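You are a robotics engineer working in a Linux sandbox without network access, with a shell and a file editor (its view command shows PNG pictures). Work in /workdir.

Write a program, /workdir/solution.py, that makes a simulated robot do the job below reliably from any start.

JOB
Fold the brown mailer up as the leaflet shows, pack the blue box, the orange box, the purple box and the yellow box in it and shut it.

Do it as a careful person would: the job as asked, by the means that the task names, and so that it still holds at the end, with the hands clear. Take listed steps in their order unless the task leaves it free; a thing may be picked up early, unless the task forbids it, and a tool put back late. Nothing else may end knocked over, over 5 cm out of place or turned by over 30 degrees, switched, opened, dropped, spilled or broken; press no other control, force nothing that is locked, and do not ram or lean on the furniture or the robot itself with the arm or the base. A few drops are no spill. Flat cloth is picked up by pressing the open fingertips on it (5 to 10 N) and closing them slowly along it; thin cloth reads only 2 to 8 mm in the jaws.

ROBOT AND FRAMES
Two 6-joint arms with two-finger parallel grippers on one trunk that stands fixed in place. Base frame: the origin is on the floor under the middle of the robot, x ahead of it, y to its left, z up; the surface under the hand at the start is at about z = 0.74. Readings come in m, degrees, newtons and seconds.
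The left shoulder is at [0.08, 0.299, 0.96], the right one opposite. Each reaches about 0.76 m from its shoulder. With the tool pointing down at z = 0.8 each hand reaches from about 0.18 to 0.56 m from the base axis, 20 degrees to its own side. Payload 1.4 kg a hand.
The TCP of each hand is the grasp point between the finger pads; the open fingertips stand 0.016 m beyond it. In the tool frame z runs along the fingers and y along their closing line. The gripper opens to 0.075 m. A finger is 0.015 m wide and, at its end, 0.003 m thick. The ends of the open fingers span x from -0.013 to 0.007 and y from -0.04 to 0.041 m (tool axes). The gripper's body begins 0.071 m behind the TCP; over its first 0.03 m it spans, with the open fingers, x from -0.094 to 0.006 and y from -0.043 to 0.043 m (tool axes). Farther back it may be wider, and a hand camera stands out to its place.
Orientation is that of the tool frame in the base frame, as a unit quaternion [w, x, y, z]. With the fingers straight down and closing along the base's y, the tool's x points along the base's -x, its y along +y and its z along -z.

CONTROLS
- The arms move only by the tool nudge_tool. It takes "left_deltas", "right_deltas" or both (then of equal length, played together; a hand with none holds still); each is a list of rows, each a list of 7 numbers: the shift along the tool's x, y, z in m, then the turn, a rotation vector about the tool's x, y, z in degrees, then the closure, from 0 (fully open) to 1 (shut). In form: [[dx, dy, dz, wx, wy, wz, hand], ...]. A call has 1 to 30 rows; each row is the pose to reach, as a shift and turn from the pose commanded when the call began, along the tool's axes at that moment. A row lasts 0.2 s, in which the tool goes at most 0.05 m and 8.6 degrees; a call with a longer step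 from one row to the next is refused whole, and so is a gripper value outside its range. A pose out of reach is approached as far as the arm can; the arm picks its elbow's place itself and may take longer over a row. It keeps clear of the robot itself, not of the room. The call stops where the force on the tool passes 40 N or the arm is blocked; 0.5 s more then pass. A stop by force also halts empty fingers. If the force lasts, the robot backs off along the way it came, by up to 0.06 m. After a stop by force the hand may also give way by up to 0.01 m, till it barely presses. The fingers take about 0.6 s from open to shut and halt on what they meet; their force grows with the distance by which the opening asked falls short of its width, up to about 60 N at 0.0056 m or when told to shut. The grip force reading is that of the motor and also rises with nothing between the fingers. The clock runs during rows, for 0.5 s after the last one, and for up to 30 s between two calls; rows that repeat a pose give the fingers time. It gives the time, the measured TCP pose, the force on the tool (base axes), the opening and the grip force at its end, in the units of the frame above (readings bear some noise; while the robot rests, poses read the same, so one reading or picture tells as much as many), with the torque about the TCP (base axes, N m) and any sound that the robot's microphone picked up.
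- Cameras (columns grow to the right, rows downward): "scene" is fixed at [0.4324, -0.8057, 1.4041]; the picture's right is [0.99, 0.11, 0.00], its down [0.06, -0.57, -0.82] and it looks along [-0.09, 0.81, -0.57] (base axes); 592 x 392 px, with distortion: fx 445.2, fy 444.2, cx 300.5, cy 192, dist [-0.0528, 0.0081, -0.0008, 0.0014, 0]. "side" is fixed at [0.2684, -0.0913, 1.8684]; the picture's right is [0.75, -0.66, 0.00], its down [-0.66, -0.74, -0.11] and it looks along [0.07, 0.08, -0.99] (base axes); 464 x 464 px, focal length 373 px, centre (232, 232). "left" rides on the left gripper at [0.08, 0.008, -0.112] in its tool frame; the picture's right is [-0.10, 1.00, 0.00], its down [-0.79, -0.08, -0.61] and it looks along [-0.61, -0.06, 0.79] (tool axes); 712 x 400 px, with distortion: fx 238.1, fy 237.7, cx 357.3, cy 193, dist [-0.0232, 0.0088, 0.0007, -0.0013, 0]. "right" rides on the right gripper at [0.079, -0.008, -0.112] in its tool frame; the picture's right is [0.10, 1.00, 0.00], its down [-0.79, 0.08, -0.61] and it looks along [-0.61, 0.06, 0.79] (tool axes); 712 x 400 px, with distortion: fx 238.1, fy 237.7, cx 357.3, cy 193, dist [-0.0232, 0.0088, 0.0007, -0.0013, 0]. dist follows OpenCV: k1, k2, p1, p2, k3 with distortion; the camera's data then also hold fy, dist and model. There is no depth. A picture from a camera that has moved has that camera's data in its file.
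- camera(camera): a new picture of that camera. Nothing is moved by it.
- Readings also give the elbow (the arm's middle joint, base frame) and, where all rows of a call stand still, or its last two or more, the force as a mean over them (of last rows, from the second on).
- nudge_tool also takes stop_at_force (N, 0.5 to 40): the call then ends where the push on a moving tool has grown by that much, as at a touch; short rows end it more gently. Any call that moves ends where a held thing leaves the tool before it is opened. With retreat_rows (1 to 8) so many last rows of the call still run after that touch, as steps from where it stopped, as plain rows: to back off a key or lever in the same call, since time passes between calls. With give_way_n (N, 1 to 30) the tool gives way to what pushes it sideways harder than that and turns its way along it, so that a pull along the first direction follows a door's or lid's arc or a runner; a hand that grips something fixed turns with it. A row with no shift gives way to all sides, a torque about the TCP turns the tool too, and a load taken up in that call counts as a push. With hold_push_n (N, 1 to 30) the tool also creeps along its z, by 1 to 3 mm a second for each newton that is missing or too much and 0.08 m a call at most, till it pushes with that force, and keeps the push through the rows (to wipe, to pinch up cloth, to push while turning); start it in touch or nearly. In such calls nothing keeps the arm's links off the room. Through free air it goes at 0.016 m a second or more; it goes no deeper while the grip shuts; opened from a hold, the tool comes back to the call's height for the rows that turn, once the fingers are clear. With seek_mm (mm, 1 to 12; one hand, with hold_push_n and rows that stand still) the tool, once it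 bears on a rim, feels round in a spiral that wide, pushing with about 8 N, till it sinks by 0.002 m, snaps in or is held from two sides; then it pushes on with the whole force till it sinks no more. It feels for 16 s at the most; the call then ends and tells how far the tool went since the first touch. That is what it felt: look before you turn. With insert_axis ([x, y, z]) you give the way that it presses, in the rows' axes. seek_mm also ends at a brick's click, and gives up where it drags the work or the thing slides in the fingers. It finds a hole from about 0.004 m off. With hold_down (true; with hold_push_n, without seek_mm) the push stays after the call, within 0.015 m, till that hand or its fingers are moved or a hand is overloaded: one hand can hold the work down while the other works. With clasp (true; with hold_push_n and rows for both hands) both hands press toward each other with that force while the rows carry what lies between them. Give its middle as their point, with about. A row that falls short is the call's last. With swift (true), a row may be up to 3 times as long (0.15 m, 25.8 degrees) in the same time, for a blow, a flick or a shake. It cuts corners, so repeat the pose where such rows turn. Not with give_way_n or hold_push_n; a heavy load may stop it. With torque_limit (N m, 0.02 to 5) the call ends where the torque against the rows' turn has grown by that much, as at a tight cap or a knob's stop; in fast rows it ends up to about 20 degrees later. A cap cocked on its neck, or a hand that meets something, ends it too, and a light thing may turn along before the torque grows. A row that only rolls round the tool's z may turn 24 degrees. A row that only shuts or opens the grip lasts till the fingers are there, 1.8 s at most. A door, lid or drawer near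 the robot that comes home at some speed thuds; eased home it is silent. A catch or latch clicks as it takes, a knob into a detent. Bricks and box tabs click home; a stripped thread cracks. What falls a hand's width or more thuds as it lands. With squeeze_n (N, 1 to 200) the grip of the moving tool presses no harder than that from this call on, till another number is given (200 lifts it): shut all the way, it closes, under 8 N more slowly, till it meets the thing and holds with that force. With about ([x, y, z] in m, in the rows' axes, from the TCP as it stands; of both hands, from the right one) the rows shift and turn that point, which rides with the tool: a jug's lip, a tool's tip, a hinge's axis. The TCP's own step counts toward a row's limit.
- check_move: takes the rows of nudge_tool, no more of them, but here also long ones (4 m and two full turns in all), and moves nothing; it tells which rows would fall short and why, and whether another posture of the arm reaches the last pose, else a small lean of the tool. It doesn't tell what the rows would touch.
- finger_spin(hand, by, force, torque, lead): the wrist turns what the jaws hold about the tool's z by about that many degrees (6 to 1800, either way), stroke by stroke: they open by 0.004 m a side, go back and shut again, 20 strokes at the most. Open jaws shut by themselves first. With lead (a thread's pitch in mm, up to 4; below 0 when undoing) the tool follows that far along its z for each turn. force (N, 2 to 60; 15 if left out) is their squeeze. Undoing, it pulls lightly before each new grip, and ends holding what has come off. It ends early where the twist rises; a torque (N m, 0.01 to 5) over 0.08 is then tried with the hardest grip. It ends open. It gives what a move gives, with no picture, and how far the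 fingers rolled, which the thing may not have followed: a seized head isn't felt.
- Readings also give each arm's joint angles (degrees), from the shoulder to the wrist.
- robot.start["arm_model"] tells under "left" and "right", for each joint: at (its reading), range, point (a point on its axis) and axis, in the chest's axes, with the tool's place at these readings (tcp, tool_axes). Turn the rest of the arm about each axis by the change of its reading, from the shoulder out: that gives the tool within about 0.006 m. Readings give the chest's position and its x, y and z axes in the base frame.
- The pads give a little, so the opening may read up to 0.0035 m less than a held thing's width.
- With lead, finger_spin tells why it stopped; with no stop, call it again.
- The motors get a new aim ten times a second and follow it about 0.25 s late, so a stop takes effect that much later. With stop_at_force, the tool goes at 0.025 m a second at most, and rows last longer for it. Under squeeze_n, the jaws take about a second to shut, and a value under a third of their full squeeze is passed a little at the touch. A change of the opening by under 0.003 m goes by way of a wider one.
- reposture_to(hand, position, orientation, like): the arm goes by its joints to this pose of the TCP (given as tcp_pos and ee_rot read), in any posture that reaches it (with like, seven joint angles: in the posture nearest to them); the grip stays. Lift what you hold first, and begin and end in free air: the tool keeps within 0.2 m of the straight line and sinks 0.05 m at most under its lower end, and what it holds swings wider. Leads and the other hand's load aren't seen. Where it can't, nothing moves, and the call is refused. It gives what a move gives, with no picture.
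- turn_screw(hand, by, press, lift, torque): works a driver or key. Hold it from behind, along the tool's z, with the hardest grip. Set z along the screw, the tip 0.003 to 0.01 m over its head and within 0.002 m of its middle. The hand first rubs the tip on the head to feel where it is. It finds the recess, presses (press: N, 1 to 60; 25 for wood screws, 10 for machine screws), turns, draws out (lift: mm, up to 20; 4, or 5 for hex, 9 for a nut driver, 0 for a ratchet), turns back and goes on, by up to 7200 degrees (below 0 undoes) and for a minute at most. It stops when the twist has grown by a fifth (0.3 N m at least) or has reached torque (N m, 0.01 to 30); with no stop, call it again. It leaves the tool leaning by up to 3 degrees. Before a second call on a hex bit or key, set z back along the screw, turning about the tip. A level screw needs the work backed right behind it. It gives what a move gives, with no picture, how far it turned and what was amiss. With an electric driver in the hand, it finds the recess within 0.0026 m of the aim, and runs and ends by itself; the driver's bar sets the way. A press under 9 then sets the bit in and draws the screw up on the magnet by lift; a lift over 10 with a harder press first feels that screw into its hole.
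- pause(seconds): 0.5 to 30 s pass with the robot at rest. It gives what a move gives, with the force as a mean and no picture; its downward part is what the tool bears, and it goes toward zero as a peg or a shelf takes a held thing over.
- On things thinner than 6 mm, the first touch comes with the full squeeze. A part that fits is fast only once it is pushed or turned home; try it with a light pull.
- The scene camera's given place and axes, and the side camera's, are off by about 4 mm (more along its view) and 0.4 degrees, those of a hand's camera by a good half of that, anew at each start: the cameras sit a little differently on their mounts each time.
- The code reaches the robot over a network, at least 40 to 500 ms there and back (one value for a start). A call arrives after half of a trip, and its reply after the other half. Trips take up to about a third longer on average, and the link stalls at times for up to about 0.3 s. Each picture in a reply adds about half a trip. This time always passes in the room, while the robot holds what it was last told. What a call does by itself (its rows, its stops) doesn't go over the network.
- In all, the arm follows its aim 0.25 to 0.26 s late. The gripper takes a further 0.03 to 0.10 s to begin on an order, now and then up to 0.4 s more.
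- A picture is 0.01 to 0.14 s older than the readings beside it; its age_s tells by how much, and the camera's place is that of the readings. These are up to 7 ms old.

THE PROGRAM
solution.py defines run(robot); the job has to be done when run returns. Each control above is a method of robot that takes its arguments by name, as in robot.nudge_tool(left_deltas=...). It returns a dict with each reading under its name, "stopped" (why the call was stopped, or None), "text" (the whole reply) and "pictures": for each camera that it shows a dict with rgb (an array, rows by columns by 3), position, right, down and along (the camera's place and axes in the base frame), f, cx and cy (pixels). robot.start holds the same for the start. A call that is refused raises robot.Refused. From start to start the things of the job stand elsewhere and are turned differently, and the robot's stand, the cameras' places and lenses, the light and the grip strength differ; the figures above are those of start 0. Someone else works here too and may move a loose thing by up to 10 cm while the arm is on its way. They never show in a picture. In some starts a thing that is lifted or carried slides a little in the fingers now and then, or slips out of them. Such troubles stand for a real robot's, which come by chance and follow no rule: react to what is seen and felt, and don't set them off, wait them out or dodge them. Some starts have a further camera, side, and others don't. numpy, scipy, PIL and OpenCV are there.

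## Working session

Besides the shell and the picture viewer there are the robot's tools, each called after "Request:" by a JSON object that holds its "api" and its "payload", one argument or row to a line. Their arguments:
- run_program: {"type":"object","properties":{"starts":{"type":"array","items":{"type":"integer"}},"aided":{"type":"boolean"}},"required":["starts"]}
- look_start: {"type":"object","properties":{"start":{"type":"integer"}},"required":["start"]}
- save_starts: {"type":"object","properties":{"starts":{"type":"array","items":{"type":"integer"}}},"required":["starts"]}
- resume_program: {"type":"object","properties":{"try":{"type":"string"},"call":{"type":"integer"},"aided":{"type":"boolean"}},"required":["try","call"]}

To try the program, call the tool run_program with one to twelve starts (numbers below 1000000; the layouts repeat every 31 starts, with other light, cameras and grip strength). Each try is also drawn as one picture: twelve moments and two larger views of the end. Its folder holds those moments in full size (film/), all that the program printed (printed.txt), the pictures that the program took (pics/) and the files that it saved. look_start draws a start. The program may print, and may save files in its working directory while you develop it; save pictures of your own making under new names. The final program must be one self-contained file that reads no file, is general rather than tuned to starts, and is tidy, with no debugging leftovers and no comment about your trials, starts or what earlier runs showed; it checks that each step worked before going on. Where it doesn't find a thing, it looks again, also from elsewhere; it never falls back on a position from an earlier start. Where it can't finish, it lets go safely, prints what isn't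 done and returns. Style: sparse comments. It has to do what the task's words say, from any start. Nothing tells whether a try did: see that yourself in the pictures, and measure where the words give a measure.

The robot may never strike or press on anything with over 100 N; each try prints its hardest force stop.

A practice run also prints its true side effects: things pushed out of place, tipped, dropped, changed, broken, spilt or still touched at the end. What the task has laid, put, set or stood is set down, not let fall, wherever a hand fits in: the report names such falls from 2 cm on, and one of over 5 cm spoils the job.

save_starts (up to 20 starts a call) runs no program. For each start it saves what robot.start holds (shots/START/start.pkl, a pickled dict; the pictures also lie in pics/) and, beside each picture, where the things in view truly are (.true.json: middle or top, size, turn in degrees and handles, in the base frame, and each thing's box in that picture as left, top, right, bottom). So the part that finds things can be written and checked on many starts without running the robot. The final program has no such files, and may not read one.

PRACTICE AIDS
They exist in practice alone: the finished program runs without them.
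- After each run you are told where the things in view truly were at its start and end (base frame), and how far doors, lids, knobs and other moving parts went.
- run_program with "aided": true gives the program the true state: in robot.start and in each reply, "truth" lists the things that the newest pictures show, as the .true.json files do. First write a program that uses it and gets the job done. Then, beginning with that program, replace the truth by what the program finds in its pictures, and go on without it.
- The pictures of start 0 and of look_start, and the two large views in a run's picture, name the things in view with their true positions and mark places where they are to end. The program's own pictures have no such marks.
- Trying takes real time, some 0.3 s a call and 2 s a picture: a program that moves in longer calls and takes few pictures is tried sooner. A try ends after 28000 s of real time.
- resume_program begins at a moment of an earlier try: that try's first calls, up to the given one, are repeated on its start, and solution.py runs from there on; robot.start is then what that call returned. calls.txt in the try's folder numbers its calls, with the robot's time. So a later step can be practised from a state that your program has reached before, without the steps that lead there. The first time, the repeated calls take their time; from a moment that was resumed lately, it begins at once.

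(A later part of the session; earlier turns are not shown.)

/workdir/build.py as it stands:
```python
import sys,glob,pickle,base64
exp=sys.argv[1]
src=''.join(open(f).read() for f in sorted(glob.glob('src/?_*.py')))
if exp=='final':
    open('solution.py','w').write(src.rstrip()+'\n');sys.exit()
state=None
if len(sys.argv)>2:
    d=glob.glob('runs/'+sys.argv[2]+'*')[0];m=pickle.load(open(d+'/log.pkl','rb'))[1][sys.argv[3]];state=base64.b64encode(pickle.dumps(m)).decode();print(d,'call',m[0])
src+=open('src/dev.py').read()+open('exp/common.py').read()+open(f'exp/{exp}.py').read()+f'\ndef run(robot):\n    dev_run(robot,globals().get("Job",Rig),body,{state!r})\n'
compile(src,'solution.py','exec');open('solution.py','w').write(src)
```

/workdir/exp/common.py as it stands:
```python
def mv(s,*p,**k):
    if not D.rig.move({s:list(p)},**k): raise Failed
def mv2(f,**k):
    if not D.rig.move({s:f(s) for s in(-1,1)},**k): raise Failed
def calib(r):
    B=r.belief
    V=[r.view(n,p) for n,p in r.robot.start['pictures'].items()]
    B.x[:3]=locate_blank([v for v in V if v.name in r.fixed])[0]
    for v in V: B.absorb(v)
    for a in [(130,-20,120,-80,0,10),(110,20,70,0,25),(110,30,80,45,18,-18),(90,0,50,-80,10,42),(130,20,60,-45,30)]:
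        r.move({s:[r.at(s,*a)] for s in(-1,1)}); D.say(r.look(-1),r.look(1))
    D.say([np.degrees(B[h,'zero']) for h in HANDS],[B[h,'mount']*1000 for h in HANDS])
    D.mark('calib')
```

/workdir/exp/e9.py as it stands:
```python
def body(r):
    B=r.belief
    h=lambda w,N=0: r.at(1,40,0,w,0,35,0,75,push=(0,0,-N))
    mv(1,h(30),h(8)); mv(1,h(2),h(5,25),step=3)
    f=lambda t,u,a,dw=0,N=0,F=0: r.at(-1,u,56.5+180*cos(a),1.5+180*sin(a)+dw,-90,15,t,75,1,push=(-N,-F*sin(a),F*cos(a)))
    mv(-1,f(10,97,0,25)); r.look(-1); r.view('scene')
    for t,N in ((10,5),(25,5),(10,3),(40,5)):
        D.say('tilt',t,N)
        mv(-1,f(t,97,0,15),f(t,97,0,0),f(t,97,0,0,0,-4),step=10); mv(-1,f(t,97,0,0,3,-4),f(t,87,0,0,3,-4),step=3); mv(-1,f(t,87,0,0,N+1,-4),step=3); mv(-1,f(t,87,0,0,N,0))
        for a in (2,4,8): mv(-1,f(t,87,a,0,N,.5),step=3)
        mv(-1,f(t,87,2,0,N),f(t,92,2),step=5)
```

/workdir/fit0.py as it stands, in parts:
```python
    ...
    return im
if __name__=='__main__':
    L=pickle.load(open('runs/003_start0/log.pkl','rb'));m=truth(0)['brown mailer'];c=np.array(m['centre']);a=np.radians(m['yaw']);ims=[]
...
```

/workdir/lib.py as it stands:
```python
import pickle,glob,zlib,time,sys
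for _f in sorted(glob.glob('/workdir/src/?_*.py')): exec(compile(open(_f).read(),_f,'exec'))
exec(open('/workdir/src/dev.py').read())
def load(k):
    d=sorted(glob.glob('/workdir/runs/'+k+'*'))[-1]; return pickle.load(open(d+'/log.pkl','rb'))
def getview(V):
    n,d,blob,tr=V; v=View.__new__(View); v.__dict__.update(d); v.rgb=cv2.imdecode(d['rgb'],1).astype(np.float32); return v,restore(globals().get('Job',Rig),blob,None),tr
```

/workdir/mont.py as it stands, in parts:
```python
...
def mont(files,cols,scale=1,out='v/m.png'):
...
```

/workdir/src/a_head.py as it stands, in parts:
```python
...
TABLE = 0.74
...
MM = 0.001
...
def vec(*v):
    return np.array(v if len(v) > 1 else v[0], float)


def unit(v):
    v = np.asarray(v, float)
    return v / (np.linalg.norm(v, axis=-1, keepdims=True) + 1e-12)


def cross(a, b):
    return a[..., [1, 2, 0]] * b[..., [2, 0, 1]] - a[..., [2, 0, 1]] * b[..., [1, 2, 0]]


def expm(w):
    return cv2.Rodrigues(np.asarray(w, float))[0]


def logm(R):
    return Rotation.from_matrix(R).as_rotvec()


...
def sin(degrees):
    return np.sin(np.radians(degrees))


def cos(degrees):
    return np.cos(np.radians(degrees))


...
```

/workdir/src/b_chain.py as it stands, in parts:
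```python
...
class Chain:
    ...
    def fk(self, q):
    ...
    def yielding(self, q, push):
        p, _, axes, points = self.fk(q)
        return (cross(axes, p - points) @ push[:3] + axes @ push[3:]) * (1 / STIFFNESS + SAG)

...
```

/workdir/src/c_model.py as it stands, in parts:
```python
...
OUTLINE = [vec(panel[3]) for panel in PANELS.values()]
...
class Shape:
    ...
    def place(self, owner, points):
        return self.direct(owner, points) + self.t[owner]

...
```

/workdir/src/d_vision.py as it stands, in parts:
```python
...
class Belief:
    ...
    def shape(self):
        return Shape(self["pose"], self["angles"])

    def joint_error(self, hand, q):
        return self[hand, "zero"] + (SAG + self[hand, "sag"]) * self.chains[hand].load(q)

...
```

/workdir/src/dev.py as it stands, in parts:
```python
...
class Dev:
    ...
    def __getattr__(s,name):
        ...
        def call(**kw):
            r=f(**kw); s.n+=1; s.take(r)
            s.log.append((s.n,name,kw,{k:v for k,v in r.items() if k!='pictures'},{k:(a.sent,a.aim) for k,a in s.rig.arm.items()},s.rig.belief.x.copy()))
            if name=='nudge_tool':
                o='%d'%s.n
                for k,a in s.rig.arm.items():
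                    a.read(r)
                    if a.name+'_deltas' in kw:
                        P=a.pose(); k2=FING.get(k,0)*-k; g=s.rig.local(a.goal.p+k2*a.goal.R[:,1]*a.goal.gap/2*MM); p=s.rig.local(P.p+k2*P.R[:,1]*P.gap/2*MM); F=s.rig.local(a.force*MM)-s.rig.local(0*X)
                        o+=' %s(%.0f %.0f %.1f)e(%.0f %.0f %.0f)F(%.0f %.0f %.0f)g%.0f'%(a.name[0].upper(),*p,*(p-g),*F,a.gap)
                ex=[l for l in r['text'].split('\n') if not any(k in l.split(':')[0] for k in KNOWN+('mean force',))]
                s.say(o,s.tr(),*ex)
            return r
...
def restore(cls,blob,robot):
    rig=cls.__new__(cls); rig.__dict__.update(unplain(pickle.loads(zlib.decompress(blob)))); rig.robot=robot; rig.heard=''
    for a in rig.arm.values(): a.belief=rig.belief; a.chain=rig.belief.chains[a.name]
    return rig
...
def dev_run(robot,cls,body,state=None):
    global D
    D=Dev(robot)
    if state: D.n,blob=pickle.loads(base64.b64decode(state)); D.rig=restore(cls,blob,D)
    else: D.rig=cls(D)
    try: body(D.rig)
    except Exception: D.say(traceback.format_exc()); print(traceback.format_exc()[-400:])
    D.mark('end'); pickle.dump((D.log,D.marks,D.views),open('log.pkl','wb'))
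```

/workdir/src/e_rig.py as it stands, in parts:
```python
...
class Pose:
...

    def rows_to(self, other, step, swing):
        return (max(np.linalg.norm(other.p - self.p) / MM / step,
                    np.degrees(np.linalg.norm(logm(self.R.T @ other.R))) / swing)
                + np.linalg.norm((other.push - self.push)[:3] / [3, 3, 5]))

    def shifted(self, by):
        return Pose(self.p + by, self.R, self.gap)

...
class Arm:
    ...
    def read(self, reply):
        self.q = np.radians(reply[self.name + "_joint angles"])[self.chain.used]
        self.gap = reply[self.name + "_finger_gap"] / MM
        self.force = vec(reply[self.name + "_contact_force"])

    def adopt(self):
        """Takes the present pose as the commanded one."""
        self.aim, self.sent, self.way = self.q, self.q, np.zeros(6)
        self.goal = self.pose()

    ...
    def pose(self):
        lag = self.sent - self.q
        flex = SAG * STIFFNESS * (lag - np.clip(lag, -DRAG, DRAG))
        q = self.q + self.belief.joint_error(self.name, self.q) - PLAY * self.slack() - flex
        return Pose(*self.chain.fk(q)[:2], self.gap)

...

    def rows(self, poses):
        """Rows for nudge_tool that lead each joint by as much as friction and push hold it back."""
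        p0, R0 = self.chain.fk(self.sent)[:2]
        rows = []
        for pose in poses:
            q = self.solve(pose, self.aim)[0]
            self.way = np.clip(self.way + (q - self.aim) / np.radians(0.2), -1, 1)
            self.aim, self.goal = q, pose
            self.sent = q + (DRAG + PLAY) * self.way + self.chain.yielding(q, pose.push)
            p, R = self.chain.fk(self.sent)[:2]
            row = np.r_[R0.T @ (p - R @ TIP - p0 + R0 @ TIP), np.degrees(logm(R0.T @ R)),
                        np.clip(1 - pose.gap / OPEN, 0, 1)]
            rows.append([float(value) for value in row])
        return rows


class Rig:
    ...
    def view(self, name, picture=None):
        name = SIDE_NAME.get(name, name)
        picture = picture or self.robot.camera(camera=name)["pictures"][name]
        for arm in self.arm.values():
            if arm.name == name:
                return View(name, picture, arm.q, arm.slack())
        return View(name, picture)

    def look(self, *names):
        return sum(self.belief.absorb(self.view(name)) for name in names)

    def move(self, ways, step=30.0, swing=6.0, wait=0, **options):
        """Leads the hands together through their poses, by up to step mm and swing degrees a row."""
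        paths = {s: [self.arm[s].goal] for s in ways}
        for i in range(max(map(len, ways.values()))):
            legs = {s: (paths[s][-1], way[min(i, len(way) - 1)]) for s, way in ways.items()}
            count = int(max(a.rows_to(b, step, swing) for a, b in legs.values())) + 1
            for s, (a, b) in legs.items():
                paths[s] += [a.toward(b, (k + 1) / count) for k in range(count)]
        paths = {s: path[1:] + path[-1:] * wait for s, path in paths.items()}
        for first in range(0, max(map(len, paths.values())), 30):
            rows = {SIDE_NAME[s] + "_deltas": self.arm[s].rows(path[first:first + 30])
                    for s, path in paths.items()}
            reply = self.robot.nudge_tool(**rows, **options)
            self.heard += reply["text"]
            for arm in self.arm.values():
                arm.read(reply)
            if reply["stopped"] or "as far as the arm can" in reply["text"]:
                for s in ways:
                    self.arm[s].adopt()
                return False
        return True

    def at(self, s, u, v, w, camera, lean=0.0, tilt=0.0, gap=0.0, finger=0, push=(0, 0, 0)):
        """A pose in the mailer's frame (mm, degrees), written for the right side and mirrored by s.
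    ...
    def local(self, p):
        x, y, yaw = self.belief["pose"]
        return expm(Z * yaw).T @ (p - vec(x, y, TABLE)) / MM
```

View /workdir/v/a.png

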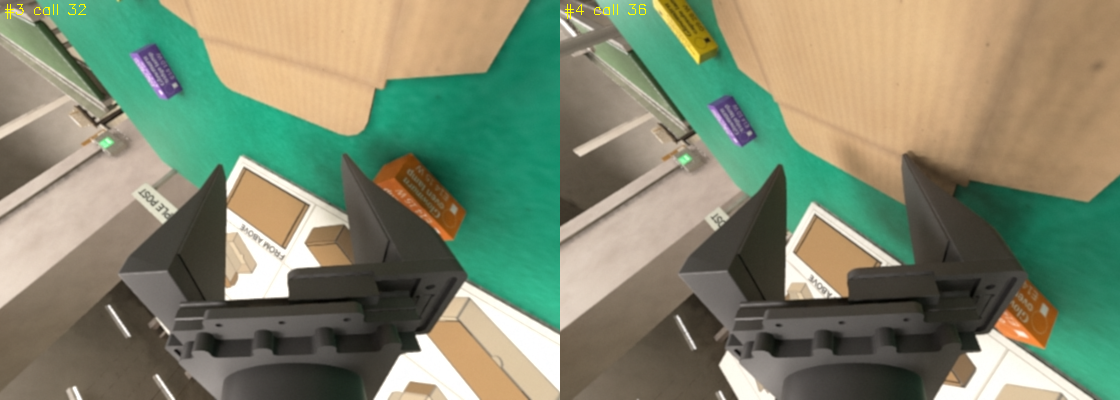

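```bash
cd /workdir && cat > dry.py <<'E'
"""dry.py exp [x y yaw] : kinematic dry run of exp body"""
from lib import *
from scipy.spatial import cKDTree
import io
def cyl(a,b,r,n=10,d=.012):
    a,b=vec(a),vec(b);z=unit(b-a);x=unit(np.cross(z,[.3,.5,.81]));y=np.cross(z,x);t=np.linspace(0,2*np.pi,n,endpoint=False)
    ring=np.outer(np.cos(t),x)+np.outer(np.sin(t),y)
    return np.vstack([a+(b-a)*k+r*ring for k in np.linspace(0,1,int(np.linalg.norm(b-a)/d)+2)]+[a+.5*r*ring,b+.5*r*ring])
def hand_pts(gap,s):
    F=[]
    for d in np.arange(0,78,4.):
        lo=-8-.66*d; th=3+.25*d
        for x in np.linspace(lo,7,int((7-lo)/5)+1):
            for k in(-1,1): F+=[(x,k*gap/2,-d),(x,k*(gap/2+th),-d)]
    Bd=[(x,y,z) for x in np.linspace(-94,6,11) for y in np.linspace(-43,43,9) for z in(-87,-101)]
    o=np.vstack([vec(Bd)*MM,cyl((-.044,0,-.1),(-.044,0,-.21),.03),cyl((-.02,0,-.128),(.088,-s*.008,-.128),.013,6,.008)])
    return vec(F)*MM,o
def arm_pts(ch,q,gap,s):
    p,R,ax,pt=ch.fk(q);F,H=hand_pts(gap,s)
    A=np.vstack([cyl(pt[4]+.01*ax[4],pt[4]-.06*ax[4],.031),cyl(pt[3]-.035*ax[3],pt[3]+.035*ax[3],.033),cyl(pt[3],pt[4]-.03*ax[4],.03),cyl(pt[2],pt[3],.033),cyl(pt[2]-.04*ax[2],pt[2]+.04*ax[2],.04)])
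    return F@R.T+p,H@R.T+p,A,cyl(pt[1],pt[2],.035)
def boxd(P,lo,hi): return np.linalg.norm(np.maximum(0,np.maximum(vec(lo)-P,P-vec(hi))),axis=1).min()
class Fake:
    Refused=RuntimeError
    def __init__(s,n=16):
        s.start=pickle.load(open(f'shots/{n}/start.pkl','rb')); s.rep=dict(s.start); s.n=0; s.T={}; s.frames=[]; s.quiet=False
    def say(s,*a):
        if not s.quiet: print(*a)
    def mark(s,n): s.say('== mark',n)
    def tr(s): return ''
    def pause(s,**k): return s.rep
    def nudge_tool(s,**kw):
        s.n+=1; r=s.rig; bad=[]; arms={}
        for k,a in r.arm.items():
            rows=kw.get(a.name+'_deltas')
            if rows:
                d=np.diff(np.vstack([np.zeros(7),rows]),axis=0)
                Rs=[np.eye(3)]+[expm(np.radians(w[3:6])) for w in rows]
                if np.linalg.norm(d[:,:3],axis=1).max()>.05 or max(np.linalg.norm(logm(u.T@v)) for u,v in zip(Rs,Rs[1:]))>.15: bad.append('LONGROW')
                m=max(a.trace,key=lambda t:t[1])
                if m[1]>.001: bad.append('%s MISS %.0f q%s'%(a.name,m[1]*1000,np.degrees(m[0]).round()))
                arms[k]=a.trace; a.trace=[]
                s.rep[a.name+'_joint angles']=np.insert(np.degrees(a.aim),2,0); s.rep[a.name+'_finger_gap']=a.goal.gap*MM
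        n=max(map(len,arms.values())); da=dc=dt=9
        for i in sorted(set(list(range(0,n,3))+[n-1])):
            P={k:arm_pts(a.chain,*( (arms[k][i][0],arms[k][i][2]) if k in arms else (a.aim,a.goal.gap)),k) for k,a in r.arm.items()}
            da=min(da,cKDTree(np.vstack(P[1])).query(np.vstack(P[-1]),distance_upper_bound=.06)[0].min())
            for k in arms:
                dc=min(dc,boxd(np.vstack(P[k][:3]),(-.08,-.44,.80),(.168,.44,.85))); dt=min(dt,np.vstack(P[k][1:3])[:,2].min()-TABLE)
        if da<.035: bad.append('arms %.0f'%(da*1000))
        if dc<.035: bad.append('chest %.0f'%(dc*1000))
        if dt<.015: bad.append('table %.0f'%(dt*1000))
        s.frames.append((P,r.belief.x.copy()))
        if bad:
            fr=[f for f in traceback.extract_stack() if f.name not in('move','mv','mv2','nudge_tool','go','both')][-1]
            print(s.n,'%s:%d'%(fr.name,fr.lineno),*bad)
        s.rep.update(text='',stopped=None); return s.rep
def _rows(self,poses,f=Arm.rows):
    self.trace=[];sv=self.solve
    def solve(pose,seed):
        q,m=sv(pose,seed); self.trace.append((q,m,pose.gap)); return q,m
    self.solve=solve; o=f(self,poses); del self.solve; return o
Arm.rows=_rows
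def draw(r,calls,out='v/a.png'):
    from mont import mont
    ims=[]
    for c in calls:
        P,x=r.robot.frames[c-1]; r.belief.x=x; sh=r.belief.shape()
        L=lambda p:(p-vec(*x[:2],TABLE))@expm(Z*x[2])/MM
        for i,j,oy in((0,1,270),(0,2,370),(1,2,370)):
            im=np.full((400,500,3),255,np.uint8); px=lambda p:np.round(L(p)[:,[i,j]]*[1,-1]+[250,oy]).astype(np.int32)
            for k,col in((-1,(200,100,0)),(1,(0,0,200))):
                for u,v in px(np.vstack(P[k])): cv2.circle(im,(int(u),int(v)),1,col,-1)
            for n,o in enumerate(OUTLINE): cv2.polylines(im,[px(sh.place(n,np.c_[o,0*o[:,0]+1.5]*MM))],True,(0,120,0),1,cv2.LINE_AA)
            cv2.putText(im,str(c),(3,14),0,.5,(0,0,0)); ims.append(im)
    mont(ims,3,.8,out)
def make(x=.38,y=0,yaw=-90):
    global D
    D=Fake(); r=D.rig=globals().get('Job',Rig)(D); r.belief.x[:3]=(x,y,np.radians(yaw))
    r.look=lambda *a,**k:200; r.view=lambda *a:None
    for s,a in r.arm.items():
        a.q=a.solve(r.at(s,170,0,100,-45,20),a.q)[0]; D.rep[a.name+'_joint angles']=np.insert(np.degrees(a.q),2,0); a.adopt()
    return r
if __name__=='__main__':
    for f in('common',sys.argv[1]): exec(compile(open(f'exp/{f}.py').read(),f,'exec'))
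    calib=lambda r:0
    r=make(*map(float,sys.argv[2:5])); body(r); print(D.n,'calls')
    if sys.argv[5:]: draw(r,list(map(int,sys.argv[5:])))
E
python3 - <<'E'
s=open('/workdir/src/e_rig.py').read()
s=s.replace("q = self.solve(pose, self.aim)[0]\n","q, miss = self.solve(pose, self.aim)\n            self.miss = max(self.miss, miss)\n").replace("        rows = []\n","        rows, self.miss = [], 0\n")
open('/workdir/src/e_rig.py','w').write(s)
s=open('/workdir/src/dev.py').read()
s=s.replace("                ex=[l for","                o+=''.join(' MISS%.0f'%(a.miss*1000) for a in s.rig.arm.values() if a.name+'_deltas' in kw and a.miss>.002)\n                ex=[l for")
open('/workdir/src/dev.py','w').write(s)
E
sed -i 's/,-90,15,t,75/,-90,35,t,75/' exp/e9.py; python3 dry.py e9 .387 -.039 -90
```

```text
tilt 10 5
tilt 25 5
tilt 10 3
tilt 40 5
35 calls
```

```bash
cd /workdir && python3 build.py e9 013 placed
```

```text
runs/013_start16 call 28
```

Request:
{"api": "resume_program", "payload": {
  "try": "013_start16",
  "call": 28,
  "aided": true
}}

```text
start 16: the program ran to its end; ended at 90 s after 30 calls; force stops 1, the hardest at 40 N; side effects: sm box is still touched; picture: runs/015_start16/film.png
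truly, at the start (base frame, m): brown mailer middle [0.4, -0.049, 0.741], turned -89.0 degrees; blue box middle [0.457, 0.328, 0.757], turned 102.0 degrees; brown mailer inside top [0.404, -0.049, 0.743], turned -89.0 degrees; orange box middle [0.673, 0.11, 0.754], turned -122.0 degrees; purple box middle [0.667, -0.241, 0.754], turned -167.0 degrees; yellow box middle [0.552, -0.227, 0.751], turned 33.0 degrees; brown mailer right front ear middle [0.32, -0.175, 0.741], turned to -0.0 degrees (shut 90.0, open 0.0); brown mailer right outer wall middle [0.402, -0.18, 0.741], turned to 0.0 degrees (shut 90.0, open 0.0); brown mailer right wall top middle [0.403, -0.211, 0.741], turned to 0.0 degrees (shut 90.0, open 0.0); brown mailer front wall middle [0.316, -0.05, 0.741], turned to -0.0 degrees (shut 90.0, open 0.0); brown mailer right inner wall middle [0.403, -0.241, 0.741], turned to 0.0 degrees (shut 90.0, open 0.0); brown mailer right back ear middle [0.485, -0.172, 0.741], turned to 0.0 degrees (shut 90.0, open 0.0); brown mailer back wall middle [0.484, -0.047, 0.741], turned to -0.0 degrees (shut 90.0, open 0.0); brown mailer left front ear middle [0.315, 0.074, 0.741], turned to -0.0 degrees (shut 90.0, open 0.0); brown mailer left outer wall middle [0.398, 0.082, 0.741], turned to -0.0 degrees (shut 90.0, open 0.0); brown mailer right lid wing middle [0.57, -0.158, 0.741], turned to 0.0 degrees (shut 90.0, open 0.0)
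truly, at the end (base frame, m): brown mailer middle [0.384, -0.036, 0.741], turned -90.0 degrees; blue box middle [0.457, 0.328, 0.757], turned 102.0 degrees; brown mailer inside top [0.388, -0.036, 0.743], turned -90.0 degrees; orange box middle [0.673, 0.11, 0.754], turned -122.0 degrees; purple box middle [0.667, -0.241, 0.754], turned -167.0 degrees; yellow box middle [0.552, -0.227, 0.751], turned 33.0 degrees; brown mailer left lid wing middle [0.551, 0.076, 0.742], turned to 0.0 degrees (shut 90.0, open 0.0); brown mailer right outer wall middle [0.384, -0.167, 0.742], turned to 0.1 degrees (shut 90.0, open 0.0); brown mailer tuck flap middle [0.629, -0.035, 0.742], turned to 0.0 degrees (shut 90.0, open 0.0); brown mailer back wall middle [0.468, -0.036, 0.742], turned to 0.0 degrees (shut 90.0, open 0.0); brown mailer front wall middle [0.3, -0.037, 0.742], turned to 0.5 degrees (shut 90.0, open 0.0); brown mailer lid middle [0.55, -0.036, 0.742], turned to 0.1 degrees (shut 90.0, open 0.0); brown mailer right back ear middle [0.467, -0.161, 0.742], turned to 0.3 degrees (shut 90.0, open 0.0); brown mailer right wall top middle [0.385, -0.198, 0.742], turned to -0.0 degrees (shut 90.0, open 0.0); brown mailer right front ear middle [0.302, -0.162, 0.742], turned to 0.3 degrees (shut 90.0, open 0.0); brown mailer right inner wall middle [0.385, -0.229, 0.742], turned to -0.0 degrees (shut 90.0, open 0.0)
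truly, parts that move: brown mailer right front ear turns from 90 (shut) to 0 (open) degrees: -0 at the start, -0 to 0.3 on the way, 0.3 at the end; brown mailer right outer wall turns from 90 (shut) to 0 (open) degrees: 0 at the start, 0 to 0.1 on the way, 0.1 at the end; brown mailer right wall top turns from 90 (shut) to 0 (open) degrees: 0 at the start, 0 to 0 on the way, -0 at the end; brown mailer front wall turns from 90 (shut) to 0 (open) degrees: -0 at the start, -0 to 0.6 on the way, 0.5 at the end; brown mailer right inner wall turns from 90 (shut) to 0 (open) degrees: 0 at the start, 0 to 0 on the way, -0 at the end; brown mailer right back ear turns from 90 (shut) to 0 (open) degrees: 0 at the start, 0 to 0.3 on the way, 0.3 at the end; brown mailer back wall turns from 90 (shut) to 0 (open) degrees: -0 at the start, -0 to 4.7 on the way, 0 at the end; brown mailer left front ear turns from 90 (shut) to 0 (open) degrees: -0 at the start, -0 to 0.1 on the way, 0.1 at the end
 in body
    mv(-1,f(t,97,0,15),f(t,97,0,0),f(t,97,0,0,0,-4),step=10); mv(-1,f(t,97,0,0,3,-4),f(t,87,0,0,3,-4),step=3); mv(-1,f(t,87,0,0,N+1,-4),step=3); mv(-1,f(t,87,0,0,N,0))
    ~~^^^^^^^^^^^^^^^^^^^^^^^^^^^^^^^^^^^^^^^^^^^^^^^^^^^^^^
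  File "solution.py", line 648, in mv
    if not D.rig.move({s:list(p)},**k): raise Failed
                                        ^^^^^^^^^^^^
<run_path>.Failed
```

```bash
cd /workdir && ./lg 0
```

```text
29 R(40 2 9.2)e(0 2 1)F(0 0 2)g75 M(-3 -4 2 y0) F1 lo1
30 R(40 -2 5.1)e(0 -2 0)F(-1 1 22)g75 F1 lo1
31 L(-97 234 28.1)e(0 -3 2)F(-5 -9 2)g75 F1
   pic#0 left F1
   pic#1 scene F1
tilt 10 5
34 L(-98 236 2.8)e(-1 -1 1)F(-3 -8 7)g75 F1
35 L(-94 235 3.9)e(-7 -2 2)F(-8 -5 5)g75 F1
36 L(-87 233 3.4)e(0 -4 2)F(-7 -1 5)g75 F1
37 L(-88 232 1.7)e(-1 -4 0)F(-6 -4 2)g75 F1
38 L(-87 233 2.4)e(0 -3 -5)F(-5 1 -1)g75 F1
39 L(-87 233 7.1)e(0 -3 -7)F(-9 -5 -2)g75 B1 F1 L1
40 L(-87 233 18.7)e(0 -2 -8)F(-3 6 -2)g75 B4 F1 L3
41 L(-91 237 10.7)e(1 0 3)F(1 0 0)g75 F1
tilt 25 5
42 L(-96 236 3.6)e(1 0 2)F(-1 -3 7)g75 F1
43 L(-95 236 4.3)e(-8 -1 3)F(-6 -5 6)g75 F1
44 L(-87 233 4.0)e(0 -4 2)F(-7 -3 6)g75 F1
45 L(-88 233 1.9)e(-1 -4 0)F(-9 -8 3)g75 F1
46 L(-88 233 1.8)e(-1 -3 -6)F(-6 -1 -2)g75 F1
47 L(-87 233 7.4)e(0 -3 -7)F(-4 3 -2)g75 B1 F1 L1
48 L(-87 232 18.0)e(0 -3 -9)F(-3 5 -2)g75 B4 F1 L2
49 L(-91 236 8.0)e(1 -1 0)F(3 3 -2)g75 F1
tilt 10 3
50 L(-96 235 4.4)e(1 -1 3)F(2 1 5)g75 
51 L(-95 234 2.5)e(-8 -2 1)F(-8 -5 5)g75 
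52 L(-94 235 3.1)e(-7 -2 2)F(-8 -5 6)g75 
53 L(-86 236 3.0)e(1 -1 2)F(-3 0 0)g75 
54 L(-86 237 5.4)e(1 0 -2)F(-4 -3 -2)g75 B1
55 L(-86 236 9.4)e(1 0 -5)F(0 5 -2)g75 B2 L1
56 L(-86 235 22.4)e(1 0 -4)F(1 6 -1)g75 B5 L3
57 L(-93 235 9.5)e(-1 -1 2)F(2 3 0)g75 
tilt 40 5
58 L(-96 236 6.5)e(1 0 5)F(1 1 0)g75  stops so far: 1, the hardest at 40 N stopped in row 8 (left hand): the force on the tool passed its limit at 40 N (the readings are from after the stop)
Traceback (most recent call last):
  File "solution.py", line 644, in dev_run
    try: body(D.rig)
         ~~~~^^^^^^^
  File "solution.py", line 668, in body
    mv(-1,f(t,97,0,15),f(t,97,0,0),f(t,97,0,0,0,-4),step=10); mv(-1,f(t,97,0,0,3,-4),f(t,87,0,0,3,-4),step=3); mv(-1,f(t,87,0,0,N+1,-4),step=3); mv(-1,f(t,87,0,0,N,0))
    ~~^^^^^^^^^^^^^^^^^^^^^^^^^^^^^^^^^^^^^^^^^^^^^^^^^^^^^^
  File "solution.py", line 648, in mv
    if not D.rig.move({s:list(p)},**k): raise Failed
                                        ^^^^^^^^^^^^
<run_path>.Failed

== mark end 58 real 56
```

```bash
cd /workdir && python3 - <<'E'
from dry import *
L,M,V=load('015')
print(L[-1][3]['text'][:900]); print(np.array(L[-1][2]['left_deltas'])*[1e3,1e3,1e3,1,1,1,1])
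r=restore(Rig,M['end'][1],None); a=r.arm[-1]
for P in arm_pts(a.chain,a.q+r.belief.joint_error('left',a.q),75,-1): print(r.local(P[P[:,2].argmin()]))
im=cv2.imread(glob.glob('runs/015*/film.png')[0])[600:]; cv2.imwrite('v/a.png',im)
E
```

```text
time_s: 90.0
left_tcp_pos: [0.6131, 0.0444, 0.7748]
left_ee_rot: [0.284, -0.098, 0.901, -0.314]
left_contact_force: [0.9, -1.1, 0.0]
left_wrist_torque: [0.04, 0.02, 0.02]
left_finger_gap: 0.0748
left_finger_force: 0.1
left_joint angles: [17.5, 61.0, 0.0, 75.5, -4.1, 71.8, 38.0]
left_elbow: [0.2989, 0.2249, 1.0879]
right_tcp_pos: [0.3856, -0.0822, 0.7576]
right_ee_rot: [-0.209, 0.694, -0.66, -0.199]
right_contact_force: [1.6, 0.9, 2.2]
right_wrist_torque: [0.05, -0.11, 0.0]
right_finger_gap: 0.0748
right_finger_force: 0.0
right_joint angles: [26.7, 34.7, 0.0, 116.5, 12.3, 60.4, -61.7]
right_elbow: [0.2121, -0.224, 1.1771]
left joints allow a turn about the tool's z of: [160.0, -80.0]
chest position: [-0.0002, 0.0001, 0.9599]
chest axes: [[1.0, 0.0, 0.0001], [0.0, 1.0, 0.0], [-0.0001, 0.0, 1.0]]
stops so far: 1, the hardest at 40 N
stopped in row 8 (left hand): the force on the tool passed
[[ -2.6   1.8  -4.2   5.1  -0.1  -4.5   0. ]
 [ -5.4   4.9  -8.2  10.1  -0.3  -7.9   0. ]
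 [ -8.2   7.9 -12.1  15.   -0.4 -11.4   0. ]
 [-10.9  10.8 -15.9  20.   -0.6 -14.9   0. ]
 [-13.6  13.7 -19.6  24.9  -0.8 -18.3   0. ]
 [ -0.3  17.2  -6.4  24.4   0.2 -18.5   0. ]
 [  2.9  17.9  -0.6  24.5   0.  -18.5   0. ]
 [ 39.5  31.4  13.1  20.7   5.3 -19.2   0. ]]
[-98.4 229.8  -1.5]
[-146.5  180.7   51.9]
[-180.4  176.7  125.3]
[-338.4 -286.8  190.1]
```

View /workdir/v/a.png

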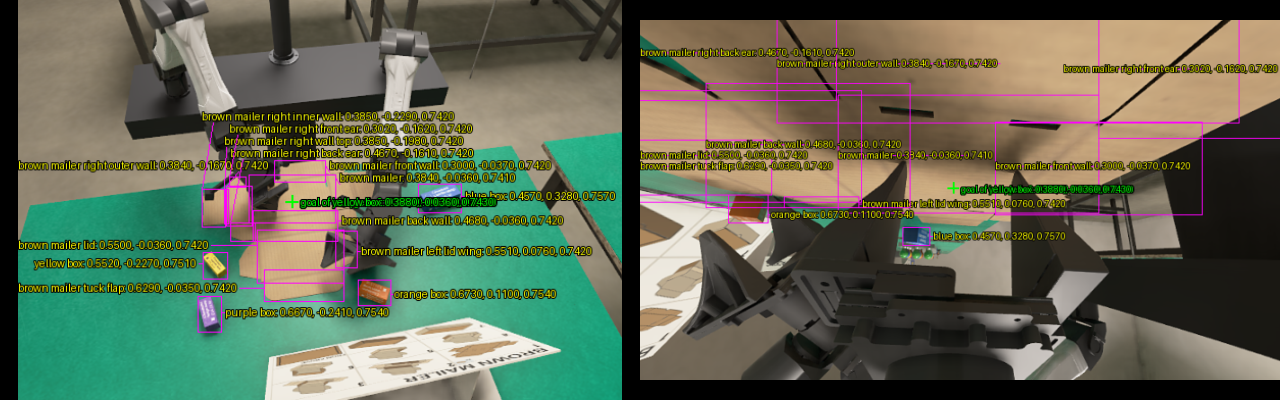

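```bash
cd /workdir && python3 - <<'E'
s=open('src/e_rig.py').read()
a=s.index('    def rows_to'); b=s.index('    def shifted')
s=s[:a]+s[b:]
s=s.replace('''    def rows(self''','''    def rows_between(self, a, b, step, swing):
        p, _, axes, points = self.chain.fk(self.aim)
        give = self.chain.yielding(self.aim, b.push - a.push) @ cross(axes, p - points)
        return (max(np.linalg.norm(b.p - a.p) / MM / step, np.degrees(np.linalg.norm(logm(a.R.T @ b.R))) / swing)
                + np.linalg.norm(give) / 0.012)

    def rows(self''')
s=s.replace("max(a.rows_to(b, step, swing) for a, b in legs.values())","max(self.arm[s].rows_between(*legs[s], step, swing) for s in legs)")
s=s.replace("                for s in ways:\n                    self.arm[s].adopt()","                for s in self.arm if reply[\"stopped\"] else ways:\n                    self.arm[s].adopt()")
open('src/e_rig.py','w').write(s)
s=open('src/dev.py').read()
s=s.replace("except Exception: D.say(traceback.format_exc()); print(traceback.format_exc()[-400:])","except Exception as e: D.say('EXC',repr(e),[(f.name,f.lineno) for f in traceback.extract_tb(e.__traceback__)][1:])")
open('src/dev.py','w').write(s)
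E
cat > exp/e10.py <<'E'
def body(r):
    B=r.belief
    h=lambda w,N=0,u=40: r.at(1,u,-10,w,0,35,0,75,push=(0,0,-N))
    mv(1,h(30),h(10)); mv(1,h(3),h(6,22),step=3)
    f=lambda u,a,dw=0,N=0,F=0: r.at(-1,u,56.5+180*cos(a),3+180*sin(a)+dw,-90,np.interp(a,[20,90],[35,5]),np.interp(a,[3,40],[20,45]),75,1,push=(-N,-F*sin(a),F*cos(a)))
    mv(-1,f(97,0,25)); r.look(-1); r.view('scene')
    mv(-1,f(97,0,6),f(97,0,-1),f(97,0,0,0,-4),f(87,0,0,6,-4),f(87,0,0,4.5,0),step=4)
    for a in (4,8,12,16,20,30,45,60,75,90): mv(-1,f(87,a,0,4.5,.8),step=8)
    r.view('scene'); D.mark('up')
    for k in range(2): r.robot.pause(seconds=10); D.say(D.tr())
    mv(-1,f(87,75,0,4.5),f(87,60,0,4.5),f(87,50,0,4.5),f(110,50),step=8,wait=5)
    mv(1,h(6),h(25),h(25,0,195),h(10,0,195),step=15); mv(1,h(3,0,195),h(6,15,195),step=3)
    def g(a,u=60):
        R=np.interp(a,[115,165],[185,110]); return r.at(-1,u,56.5+R*cos(a),1.5+R*sin(a),-90,np.interp(a,[20,90],[30,0]),45)
    mv(-1,g(12,110),g(12))
    mv(-1,*[g(a) for a in range(20,131,10)],step=15)
    for a in (145,160,172): mv(-1,g(a),step=10)
    r.view('scene')
    mv(-1,*[g(a) for a in range(160,49,-10)],g(50,130),step=15,wait=5)
    r.view('scene'); D.mark('back')
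E
python3 dry.py e10 .387 -.039 -90;python3 build.py e10 013 placed
```

```text
== mark up


== mark back
25 calls
runs/013_start16 call 28
```

Request:
{"api": "resume_program", "payload": {
  "try": "013_start16",
  "call": 28,
  "aided": true
}}

```text
start 16: the program ran to its end; ended at 134 s after 32 calls; force stops 0; side effects: sm box right inner is still touched; picture: runs/016_start16/film.png
truly, at the start (base frame, m): brown mailer middle [0.4, -0.049, 0.741], turned -89.0 degrees; blue box middle [0.457, 0.328, 0.757], turned 102.0 degrees; brown mailer inside top [0.404, -0.049, 0.743], turned -89.0 degrees; orange box middle [0.673, 0.11, 0.754], turned -122.0 degrees; purple box middle [0.667, -0.241, 0.754], turned -167.0 degrees; yellow box middle [0.552, -0.227, 0.751], turned 33.0 degrees; brown mailer right front ear middle [0.32, -0.175, 0.741], turned to -0.0 degrees (shut 90.0, open 0.0); brown mailer right outer wall middle [0.402, -0.18, 0.741], turned to 0.0 degrees (shut 90.0, open 0.0); brown mailer right wall top middle [0.403, -0.211, 0.741], turned to 0.0 degrees (shut 90.0, open 0.0); brown mailer front wall middle [0.316, -0.05, 0.741], turned to -0.0 degrees (shut 90.0, open 0.0); brown mailer right inner wall middle [0.403, -0.241, 0.741], turned to 0.0 degrees (shut 90.0, open 0.0); brown mailer right back ear middle [0.485, -0.172, 0.741], turned to 0.0 degrees (shut 90.0, open 0.0); brown mailer back wall middle [0.484, -0.047, 0.741], turned to -0.0 degrees (shut 90.0, open 0.0); brown mailer left front ear middle [0.315, 0.074, 0.741], turned to -0.0 degrees (shut 90.0, open 0.0); brown mailer left outer wall middle [0.398, 0.082, 0.741], turned to -0.0 degrees (shut 90.0, open 0.0); brown mailer right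 lid wing middle [0.57, -0.158, 0.741], turned to 0.0 degrees (shut 90.0, open 0.0)
truly, at the end (base frame, m): brown mailer middle [0.384, -0.036, 0.742], turned -89.0 degrees; blue box middle [0.457, 0.328, 0.757], turned 102.0 degrees; brown mailer inside top [0.388, -0.036, 0.743], turned -89.0 degrees; orange box middle [0.673, 0.11, 0.754], turned -122.0 degrees; purple box middle [0.667, -0.241, 0.754], turned -167.0 degrees; yellow box middle [0.552, -0.227, 0.751], turned 33.0 degrees; brown mailer right inner wall middle [0.386, -0.228, 0.741], turned to 0.0 degrees (shut 90.0, open 0.0); brown mailer right wall top middle [0.385, -0.198, 0.741], turned to -0.0 degrees (shut 90.0, open 0.0); brown mailer right outer wall middle [0.385, -0.167, 0.741], turned to -0.0 degrees (shut 90.0, open 0.0); brown mailer right front ear middle [0.302, -0.162, 0.742], turned to 0.2 degrees (shut 90.0, open 0.0); brown mailer right back ear middle [0.468, -0.16, 0.742], turned to 0.3 degrees (shut 90.0, open 0.0); brown mailer left lid wing middle [0.55, 0.078, 0.742], turned to 0.0 degrees (shut 90.0, open 0.0); brown mailer left back ear middle [0.465, 0.089, 0.742], turned to 0.1 degrees (shut 90.0, open 0.0); brown mailer right lid wing middle [0.552, -0.146, 0.742], turned to 0.3 degrees (shut 90.0, open 0.0); brown mailer lid middle [0.55, -0.034, 0.742], turned to -0.2 degrees (shut 90.0, open 0.0); brown mailer front wall middle [0.3, -0.037, 0.742], turned to 0.5 degrees (shut 90.0, open 0.0)
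truly, parts that move: brown mailer right front ear turns from 90 (shut) to 0 (open) degrees: -0 at the start, -0 to 0.3 on the way, 0.2 at the end; brown mailer right outer wall turns from 90 (shut) to 0 (open) degrees: 0 at the start, 0 to 0 on the way, -0 at the end; brown mailer right wall top turns from 90 (shut) to 0 (open) degrees: 0 at the start, 0 to 0 on the way, -0 at the end; brown mailer front wall turns from 90 (shut) to 0 (open) degrees: -0 at the start, -0 to 0.6 on the way, 0.5 at the end; brown mailer right inner wall turns from 90 (shut) to 0 (open) degrees: 0 at the start, 0 to 0 on the way, 0 at the end; brown mailer right back ear turns from 90 (shut) to 0 (open) degrees: 0 at the start, 0 to 0.3 on the way, 0.3 at the end; brown mailer back wall turns from 90 (shut) to 0 (open) degrees: -0 at the start, -0 to 7 on the way, 0.1 at the end; brown mailer left front ear turns from 90 (shut) to 0 (open) degrees: -0 at the start, -0 to 0.1 on the way, 0.1 at the end
```

```bash
cd /workdir && ./lg 0; cat > fm <<'E'
#!/bin/bash
d=$(ls -d runs/${1}* | tail -1); python3 -c "
import cv2;im=cv2.imread('$d/film.png');cv2.imwrite('v/a.png',im[${2:-0}:${3:-600}])"
E
chmod +x fm; ./fm 0
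```

```text
29 R(40 -8 11.8)e(0 2 2)F(0 -1 1)g75 M(-3 -4 2 y0) F1 lo1
30 R(40 -13 4.9)e(0 -3 -1)F(-1 2 19)g75 F1 lo1
31 L(-96 234 30.1)e(1 -3 2)F(-3 -7 1)g75 F1
   pic#0 left F1
   pic#1 scene F1
34 L(-89 232 1.8)e(-2 -4 -1)F(-8 -8 2)g75 F1
35 L(-89 233 7.7)e(-2 -3 -8)F(-4 2 -2)g75 B1 F1 L1
36 L(-89 232 21.5)e(-2 -3 -7)F(1 6 -2)g75 B4 F1 L3
37 L(-89 230 32.3)e(-2 -2 -8)F(-2 2 -2)g75 B7 F1 L5
38 L(-58 230 67.8)e(29 1 15)F(4 7 -1)g75 F1
39 L(-52 220 78.4)e(35 -6 14)F(3 7 -1)g75 F1
40 L(-55 204 103.2)e(32 -8 10)F(2 3 -1)g75 F1
41 L(-60 171 136.0)e(27 -13 6)F(3 4 -1)g75 F1 lo1
42 L(-61 135 165.7)e(26 -11 7)F(0 -1 -2)g75 F1 lo1
43 L(-66 91 181.5)e(21 -12 5)F(0 0 -1)g75 F1 lo1
44 L(-69 48 188.9)e(18 -8 6)F(1 4 0)g75 F1 lo1
   pic#2 scene F1 lo1
== mark up 45 real 41
lo1
lo1
48 L(-109 169 135.4)e(1 -3 -5)F(0 4 -1)g75 lo1
49 R(195 -11 10.1)e(0 -1 0)F(-1 1 1)g75 
50 R(195 -12 4.1)e(0 -2 -2)F(-1 2 11)g75 
51 L(-59 234 44.0)e(1 -4 4)F(-1 -4 1)g0 
52 L(-61 -16 167.5)e(-1 -1 -1)F(0 3 -1)g0 lo1
53 L(-60 -48 128.0)e(0 0 2)F(0 0 2)g0 lo1
54 L(-60 -58 81.6)e(0 0 0)F(-1 2 0)g0 lo1
55 L(-61 -56 40.8)e(-1 -2 -1)F(0 0 2)g0 lo1
56 L(-62 -53 16.6)e(-2 -1 0)F(-1 -4 2)g0 lo1
   pic#3 scene lo1
58 L(-60 148 163.0)e(0 -1 1)F(-1 -4 0)g0 
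59 L(-131 173 138.3)e(-1 -2 -5)F(1 3 0)g0 
   pic#4 scene 
== mark back 60 real 113
== mark end 60 real 113
```

View /workdir/v/a.png

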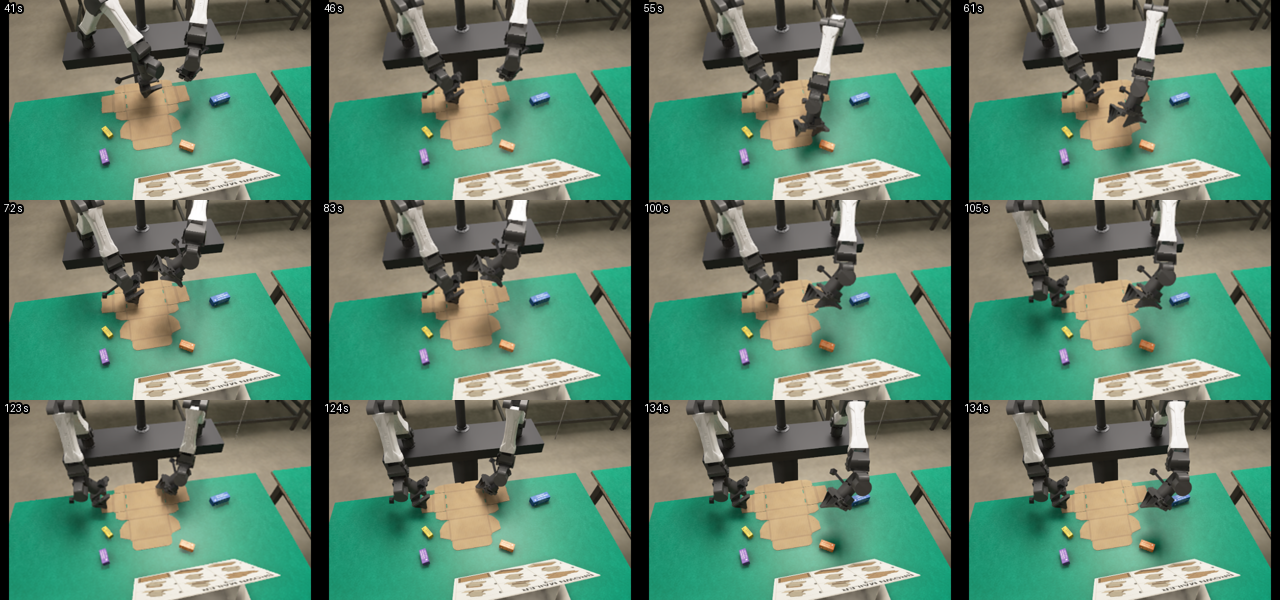

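```bash
cd /workdir && cat > exp/e11.py <<'E'
def body(r):
    B=r.belief
    h=lambda w,N=0,u=0: r.at(1,u,75,w,0,30,0,75,push=(0,0,-N))
    mv(1,h(30),h(10)); mv(1,h(3),h(6,22),step=3)
    f=lambda a,R=55,dw=0,N=0,F=0,g=50: r.at(-1,45,-56.5-R*cos(a),2+R*sin(a)+dw,0,15,np.interp(a,[10,50,120,160],[-18,-30,-30,-15]),g,-1,push=(0,N*cos(a)+F*sin(a),F*cos(a)-N*sin(a)))
    mv(-1,f(0,65,25)); r.look(-1); r.view('scene'); D.mark('pre')
    mv(-1,f(0,63,6),f(0,63,-1),f(0,63,0,0,-4),f(0,55,0,9,-4),f(0,55,0,10,0),step=4)
    mv(-1,f(10,55,0,10,3),f(20,55,0,10,3.5),step=5)
    for a,N in ((35,7),(50,4)): mv(-1,f(a,55,0,N,3),step=8)
    mv(-1,f(70,45,0,1,3),f(90,42,0,0,3),step=8); D.mark('up')
    if D.T and D.T['brown mailer front wall']['now']<30: return
    for k in range(2): r.robot.pause(seconds=15); D.say(D.tr())
    mv(-1,f(70,42),f(50,45),f(30,55),f(20,70),step=8,wait=5)
    mv(1,h(6),h(30),r.at(1,150,120,130,-60,20),step=15)
    p=lambda v,w,N=0: r.at(-1,25,v,w,0,15,-10,push=(0,0,-N))
    mv(-1,f(35,90),p(-110,80),p(-75,70),p(-80,40))
    for v,w,N in ((-90,25,0),(-97,12,1),(-100,4,5)): mv(-1,p(v,w,N),step=6)
    r.view('scene'); D.mark('seesaw')
E
python3 dry.py e11 .387 -.039 -90;python3 build.py e11 013 placed
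```

```text
== mark pre
== mark up


== mark seesaw
14 calls
runs/013_start16 call 28
```

Request:
{"api": "resume_program", "payload": {
  "try": "013_start16",
  "call": 28,
  "aided": true
}}

```text
start 16: the program ran to its end; ended at 62 s after 10 calls; force stops 0; side effects: sm box is still touched; sm box front is still touched; sm box back is still touched; sm box lid is still touched; picture: runs/017_start16/film.png
truly, at the start (base frame, m): brown mailer middle [0.4, -0.049, 0.741], turned -89.0 degrees; blue box middle [0.457, 0.328, 0.757], turned 102.0 degrees; brown mailer inside top [0.404, -0.049, 0.743], turned -89.0 degrees; orange box middle [0.673, 0.11, 0.754], turned -122.0 degrees; purple box middle [0.667, -0.241, 0.754], turned -167.0 degrees; yellow box middle [0.552, -0.227, 0.751], turned 33.0 degrees; brown mailer right front ear middle [0.32, -0.175, 0.741], turned to -0.0 degrees (shut 90.0, open 0.0); brown mailer right outer wall middle [0.402, -0.18, 0.741], turned to 0.0 degrees (shut 90.0, open 0.0); brown mailer right wall top middle [0.403, -0.211, 0.741], turned to 0.0 degrees (shut 90.0, open 0.0); brown mailer front wall middle [0.316, -0.05, 0.741], turned to -0.0 degrees (shut 90.0, open 0.0); brown mailer right inner wall middle [0.403, -0.241, 0.741], turned to 0.0 degrees (shut 90.0, open 0.0); brown mailer right back ear middle [0.485, -0.172, 0.741], turned to 0.0 degrees (shut 90.0, open 0.0); brown mailer back wall middle [0.484, -0.047, 0.741], turned to -0.0 degrees (shut 90.0, open 0.0); brown mailer left front ear middle [0.315, 0.074, 0.741], turned to -0.0 degrees (shut 90.0, open 0.0); brown mailer left outer wall middle [0.398, 0.082, 0.741], turned to -0.0 degrees (shut 90.0, open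 0.0); brown mailer right lid wing middle [0.57, -0.158, 0.741], turned to 0.0 degrees (shut 90.0, open 0.0)
truly, at the end (base frame, m): brown mailer middle [0.384, -0.036, 0.746], turned -89.0 degrees; blue box middle [0.457, 0.328, 0.757], turned 102.0 degrees; brown mailer inside top [0.388, -0.036, 0.747], turned -89.0 degrees; orange box middle [0.673, 0.11, 0.754], turned -122.0 degrees; purple box middle [0.667, -0.241, 0.754], turned -167.0 degrees; yellow box middle [0.552, -0.227, 0.751], turned 33.0 degrees; brown mailer back wall middle [0.468, -0.035, 0.741], turned to 4.6 degrees (shut 90.0, open 0.0); brown mailer front wall middle [0.301, -0.037, 0.758], turned to 12.3 degrees (shut 90.0, open 0.0); brown mailer left front ear middle [0.301, 0.088, 0.758], turned to 0.1 degrees (shut 90.0, open 0.0); brown mailer lid middle [0.55, -0.034, 0.742], turned to 0.0 degrees (shut 90.0, open 0.0); brown mailer right back ear middle [0.468, -0.159, 0.742], turned to 0.3 degrees (shut 90.0, open 0.0); brown mailer left outer wall middle [0.382, 0.095, 0.746], turned to 0.9 degrees (shut 90.0, open 0.0); brown mailer left back ear middle [0.465, 0.09, 0.742], turned to 0.1 degrees (shut 90.0, open 0.0); brown mailer right lid wing middle [0.553, -0.146, 0.742], turned to 0.3 degrees (shut 90.0, open 0.0); brown mailer right outer wall middle [0.386, -0.167, 0.746], turned to 1.0 degrees (shut 90.0, open 0.0); brown mailer left wall top middle [0.382, 0.126, 0.747], turned to -0.0 degrees (shut 90.0, open 0.0)
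truly, parts that move: brown mailer right front ear turns from 90 (shut) to 0 (open) degrees: -0 at the start, -0 to 0.3 on the way, 0.3 at the end; brown mailer right outer wall turns from 90 (shut) to 0 (open) degrees: 0 at the start, 0 to 1 on the way, 1 at the end; brown mailer right wall top turns from 90 (shut) to 0 (open) degrees: 0 at the start, 0 to 0 on the way, -0 at the end; brown mailer front wall turns from 90 (shut) to 0 (open) degrees: -0 at the start, -0 to 13.8 on the way, 12.3 at the end; brown mailer right inner wall turns from 90 (shut) to 0 (open) degrees: 0 at the start, 0 to 0 on the way, 0 at the end; brown mailer right back ear turns from 90 (shut) to 0 (open) degrees: 0 at the start, 0 to 0.3 on the way, 0.3 at the end; brown mailer back wall turns from 90 (shut) to 0 (open) degrees: -0 at the start, -0 to 6.9 on the way, 4.6 at the end; brown mailer left front ear turns from 90 (shut) to 0 (open) degrees: -0 at the start, -0 to 0.1 on the way, 0.1 at the end
```

```bash
cd /workdir && ./lg 0
```

```text
29 R(-1 75 9.5)e(-1 0 0)F(-1 0 1)g75 M(-3 -4 2 y0) lo1
30 R(0 73 3.7)e(0 -2 -2)F(-1 1 20)g75 lo1
31 L(-46 -124 26.5)e(-1 -2 0)F(-1 -1 2)g50 F1 lo1
   pic#0 left F1 lo1
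   pic#1 scene F1 lo1
== mark pre 33 real 11
34 L(-53 -109 -2.8)e(-8 3 -5)F(-1 -10 -1)g50 lo1
35 L(-52 -107 15.6)e(-7 1 -5)F(2 -7 -3)g50 M(-3 -3 4 y0) tilt2 B2 F12 lo1
36 L(-52 -106 23.3)e(-7 -5 -10)F(4 -4 -4)g50 M(-3 -3 6 y0) tilt5 B5 F13 lo1 ro1
37 L(-52 -104 29.9)e(-7 -13 -14)F(3 -3 -4)g50 M(-3 -3 8 y0) tilt7 B7 F14 lo1 ro1
38 L(-53 -106 21.6)e(-8 -50 -22)F(-1 -13 1)g50 M(-3 -3 6 y0) tilt5 B5 F12 lo1 ro1
== mark up 38 real 26
== mark end 38 real 26
```

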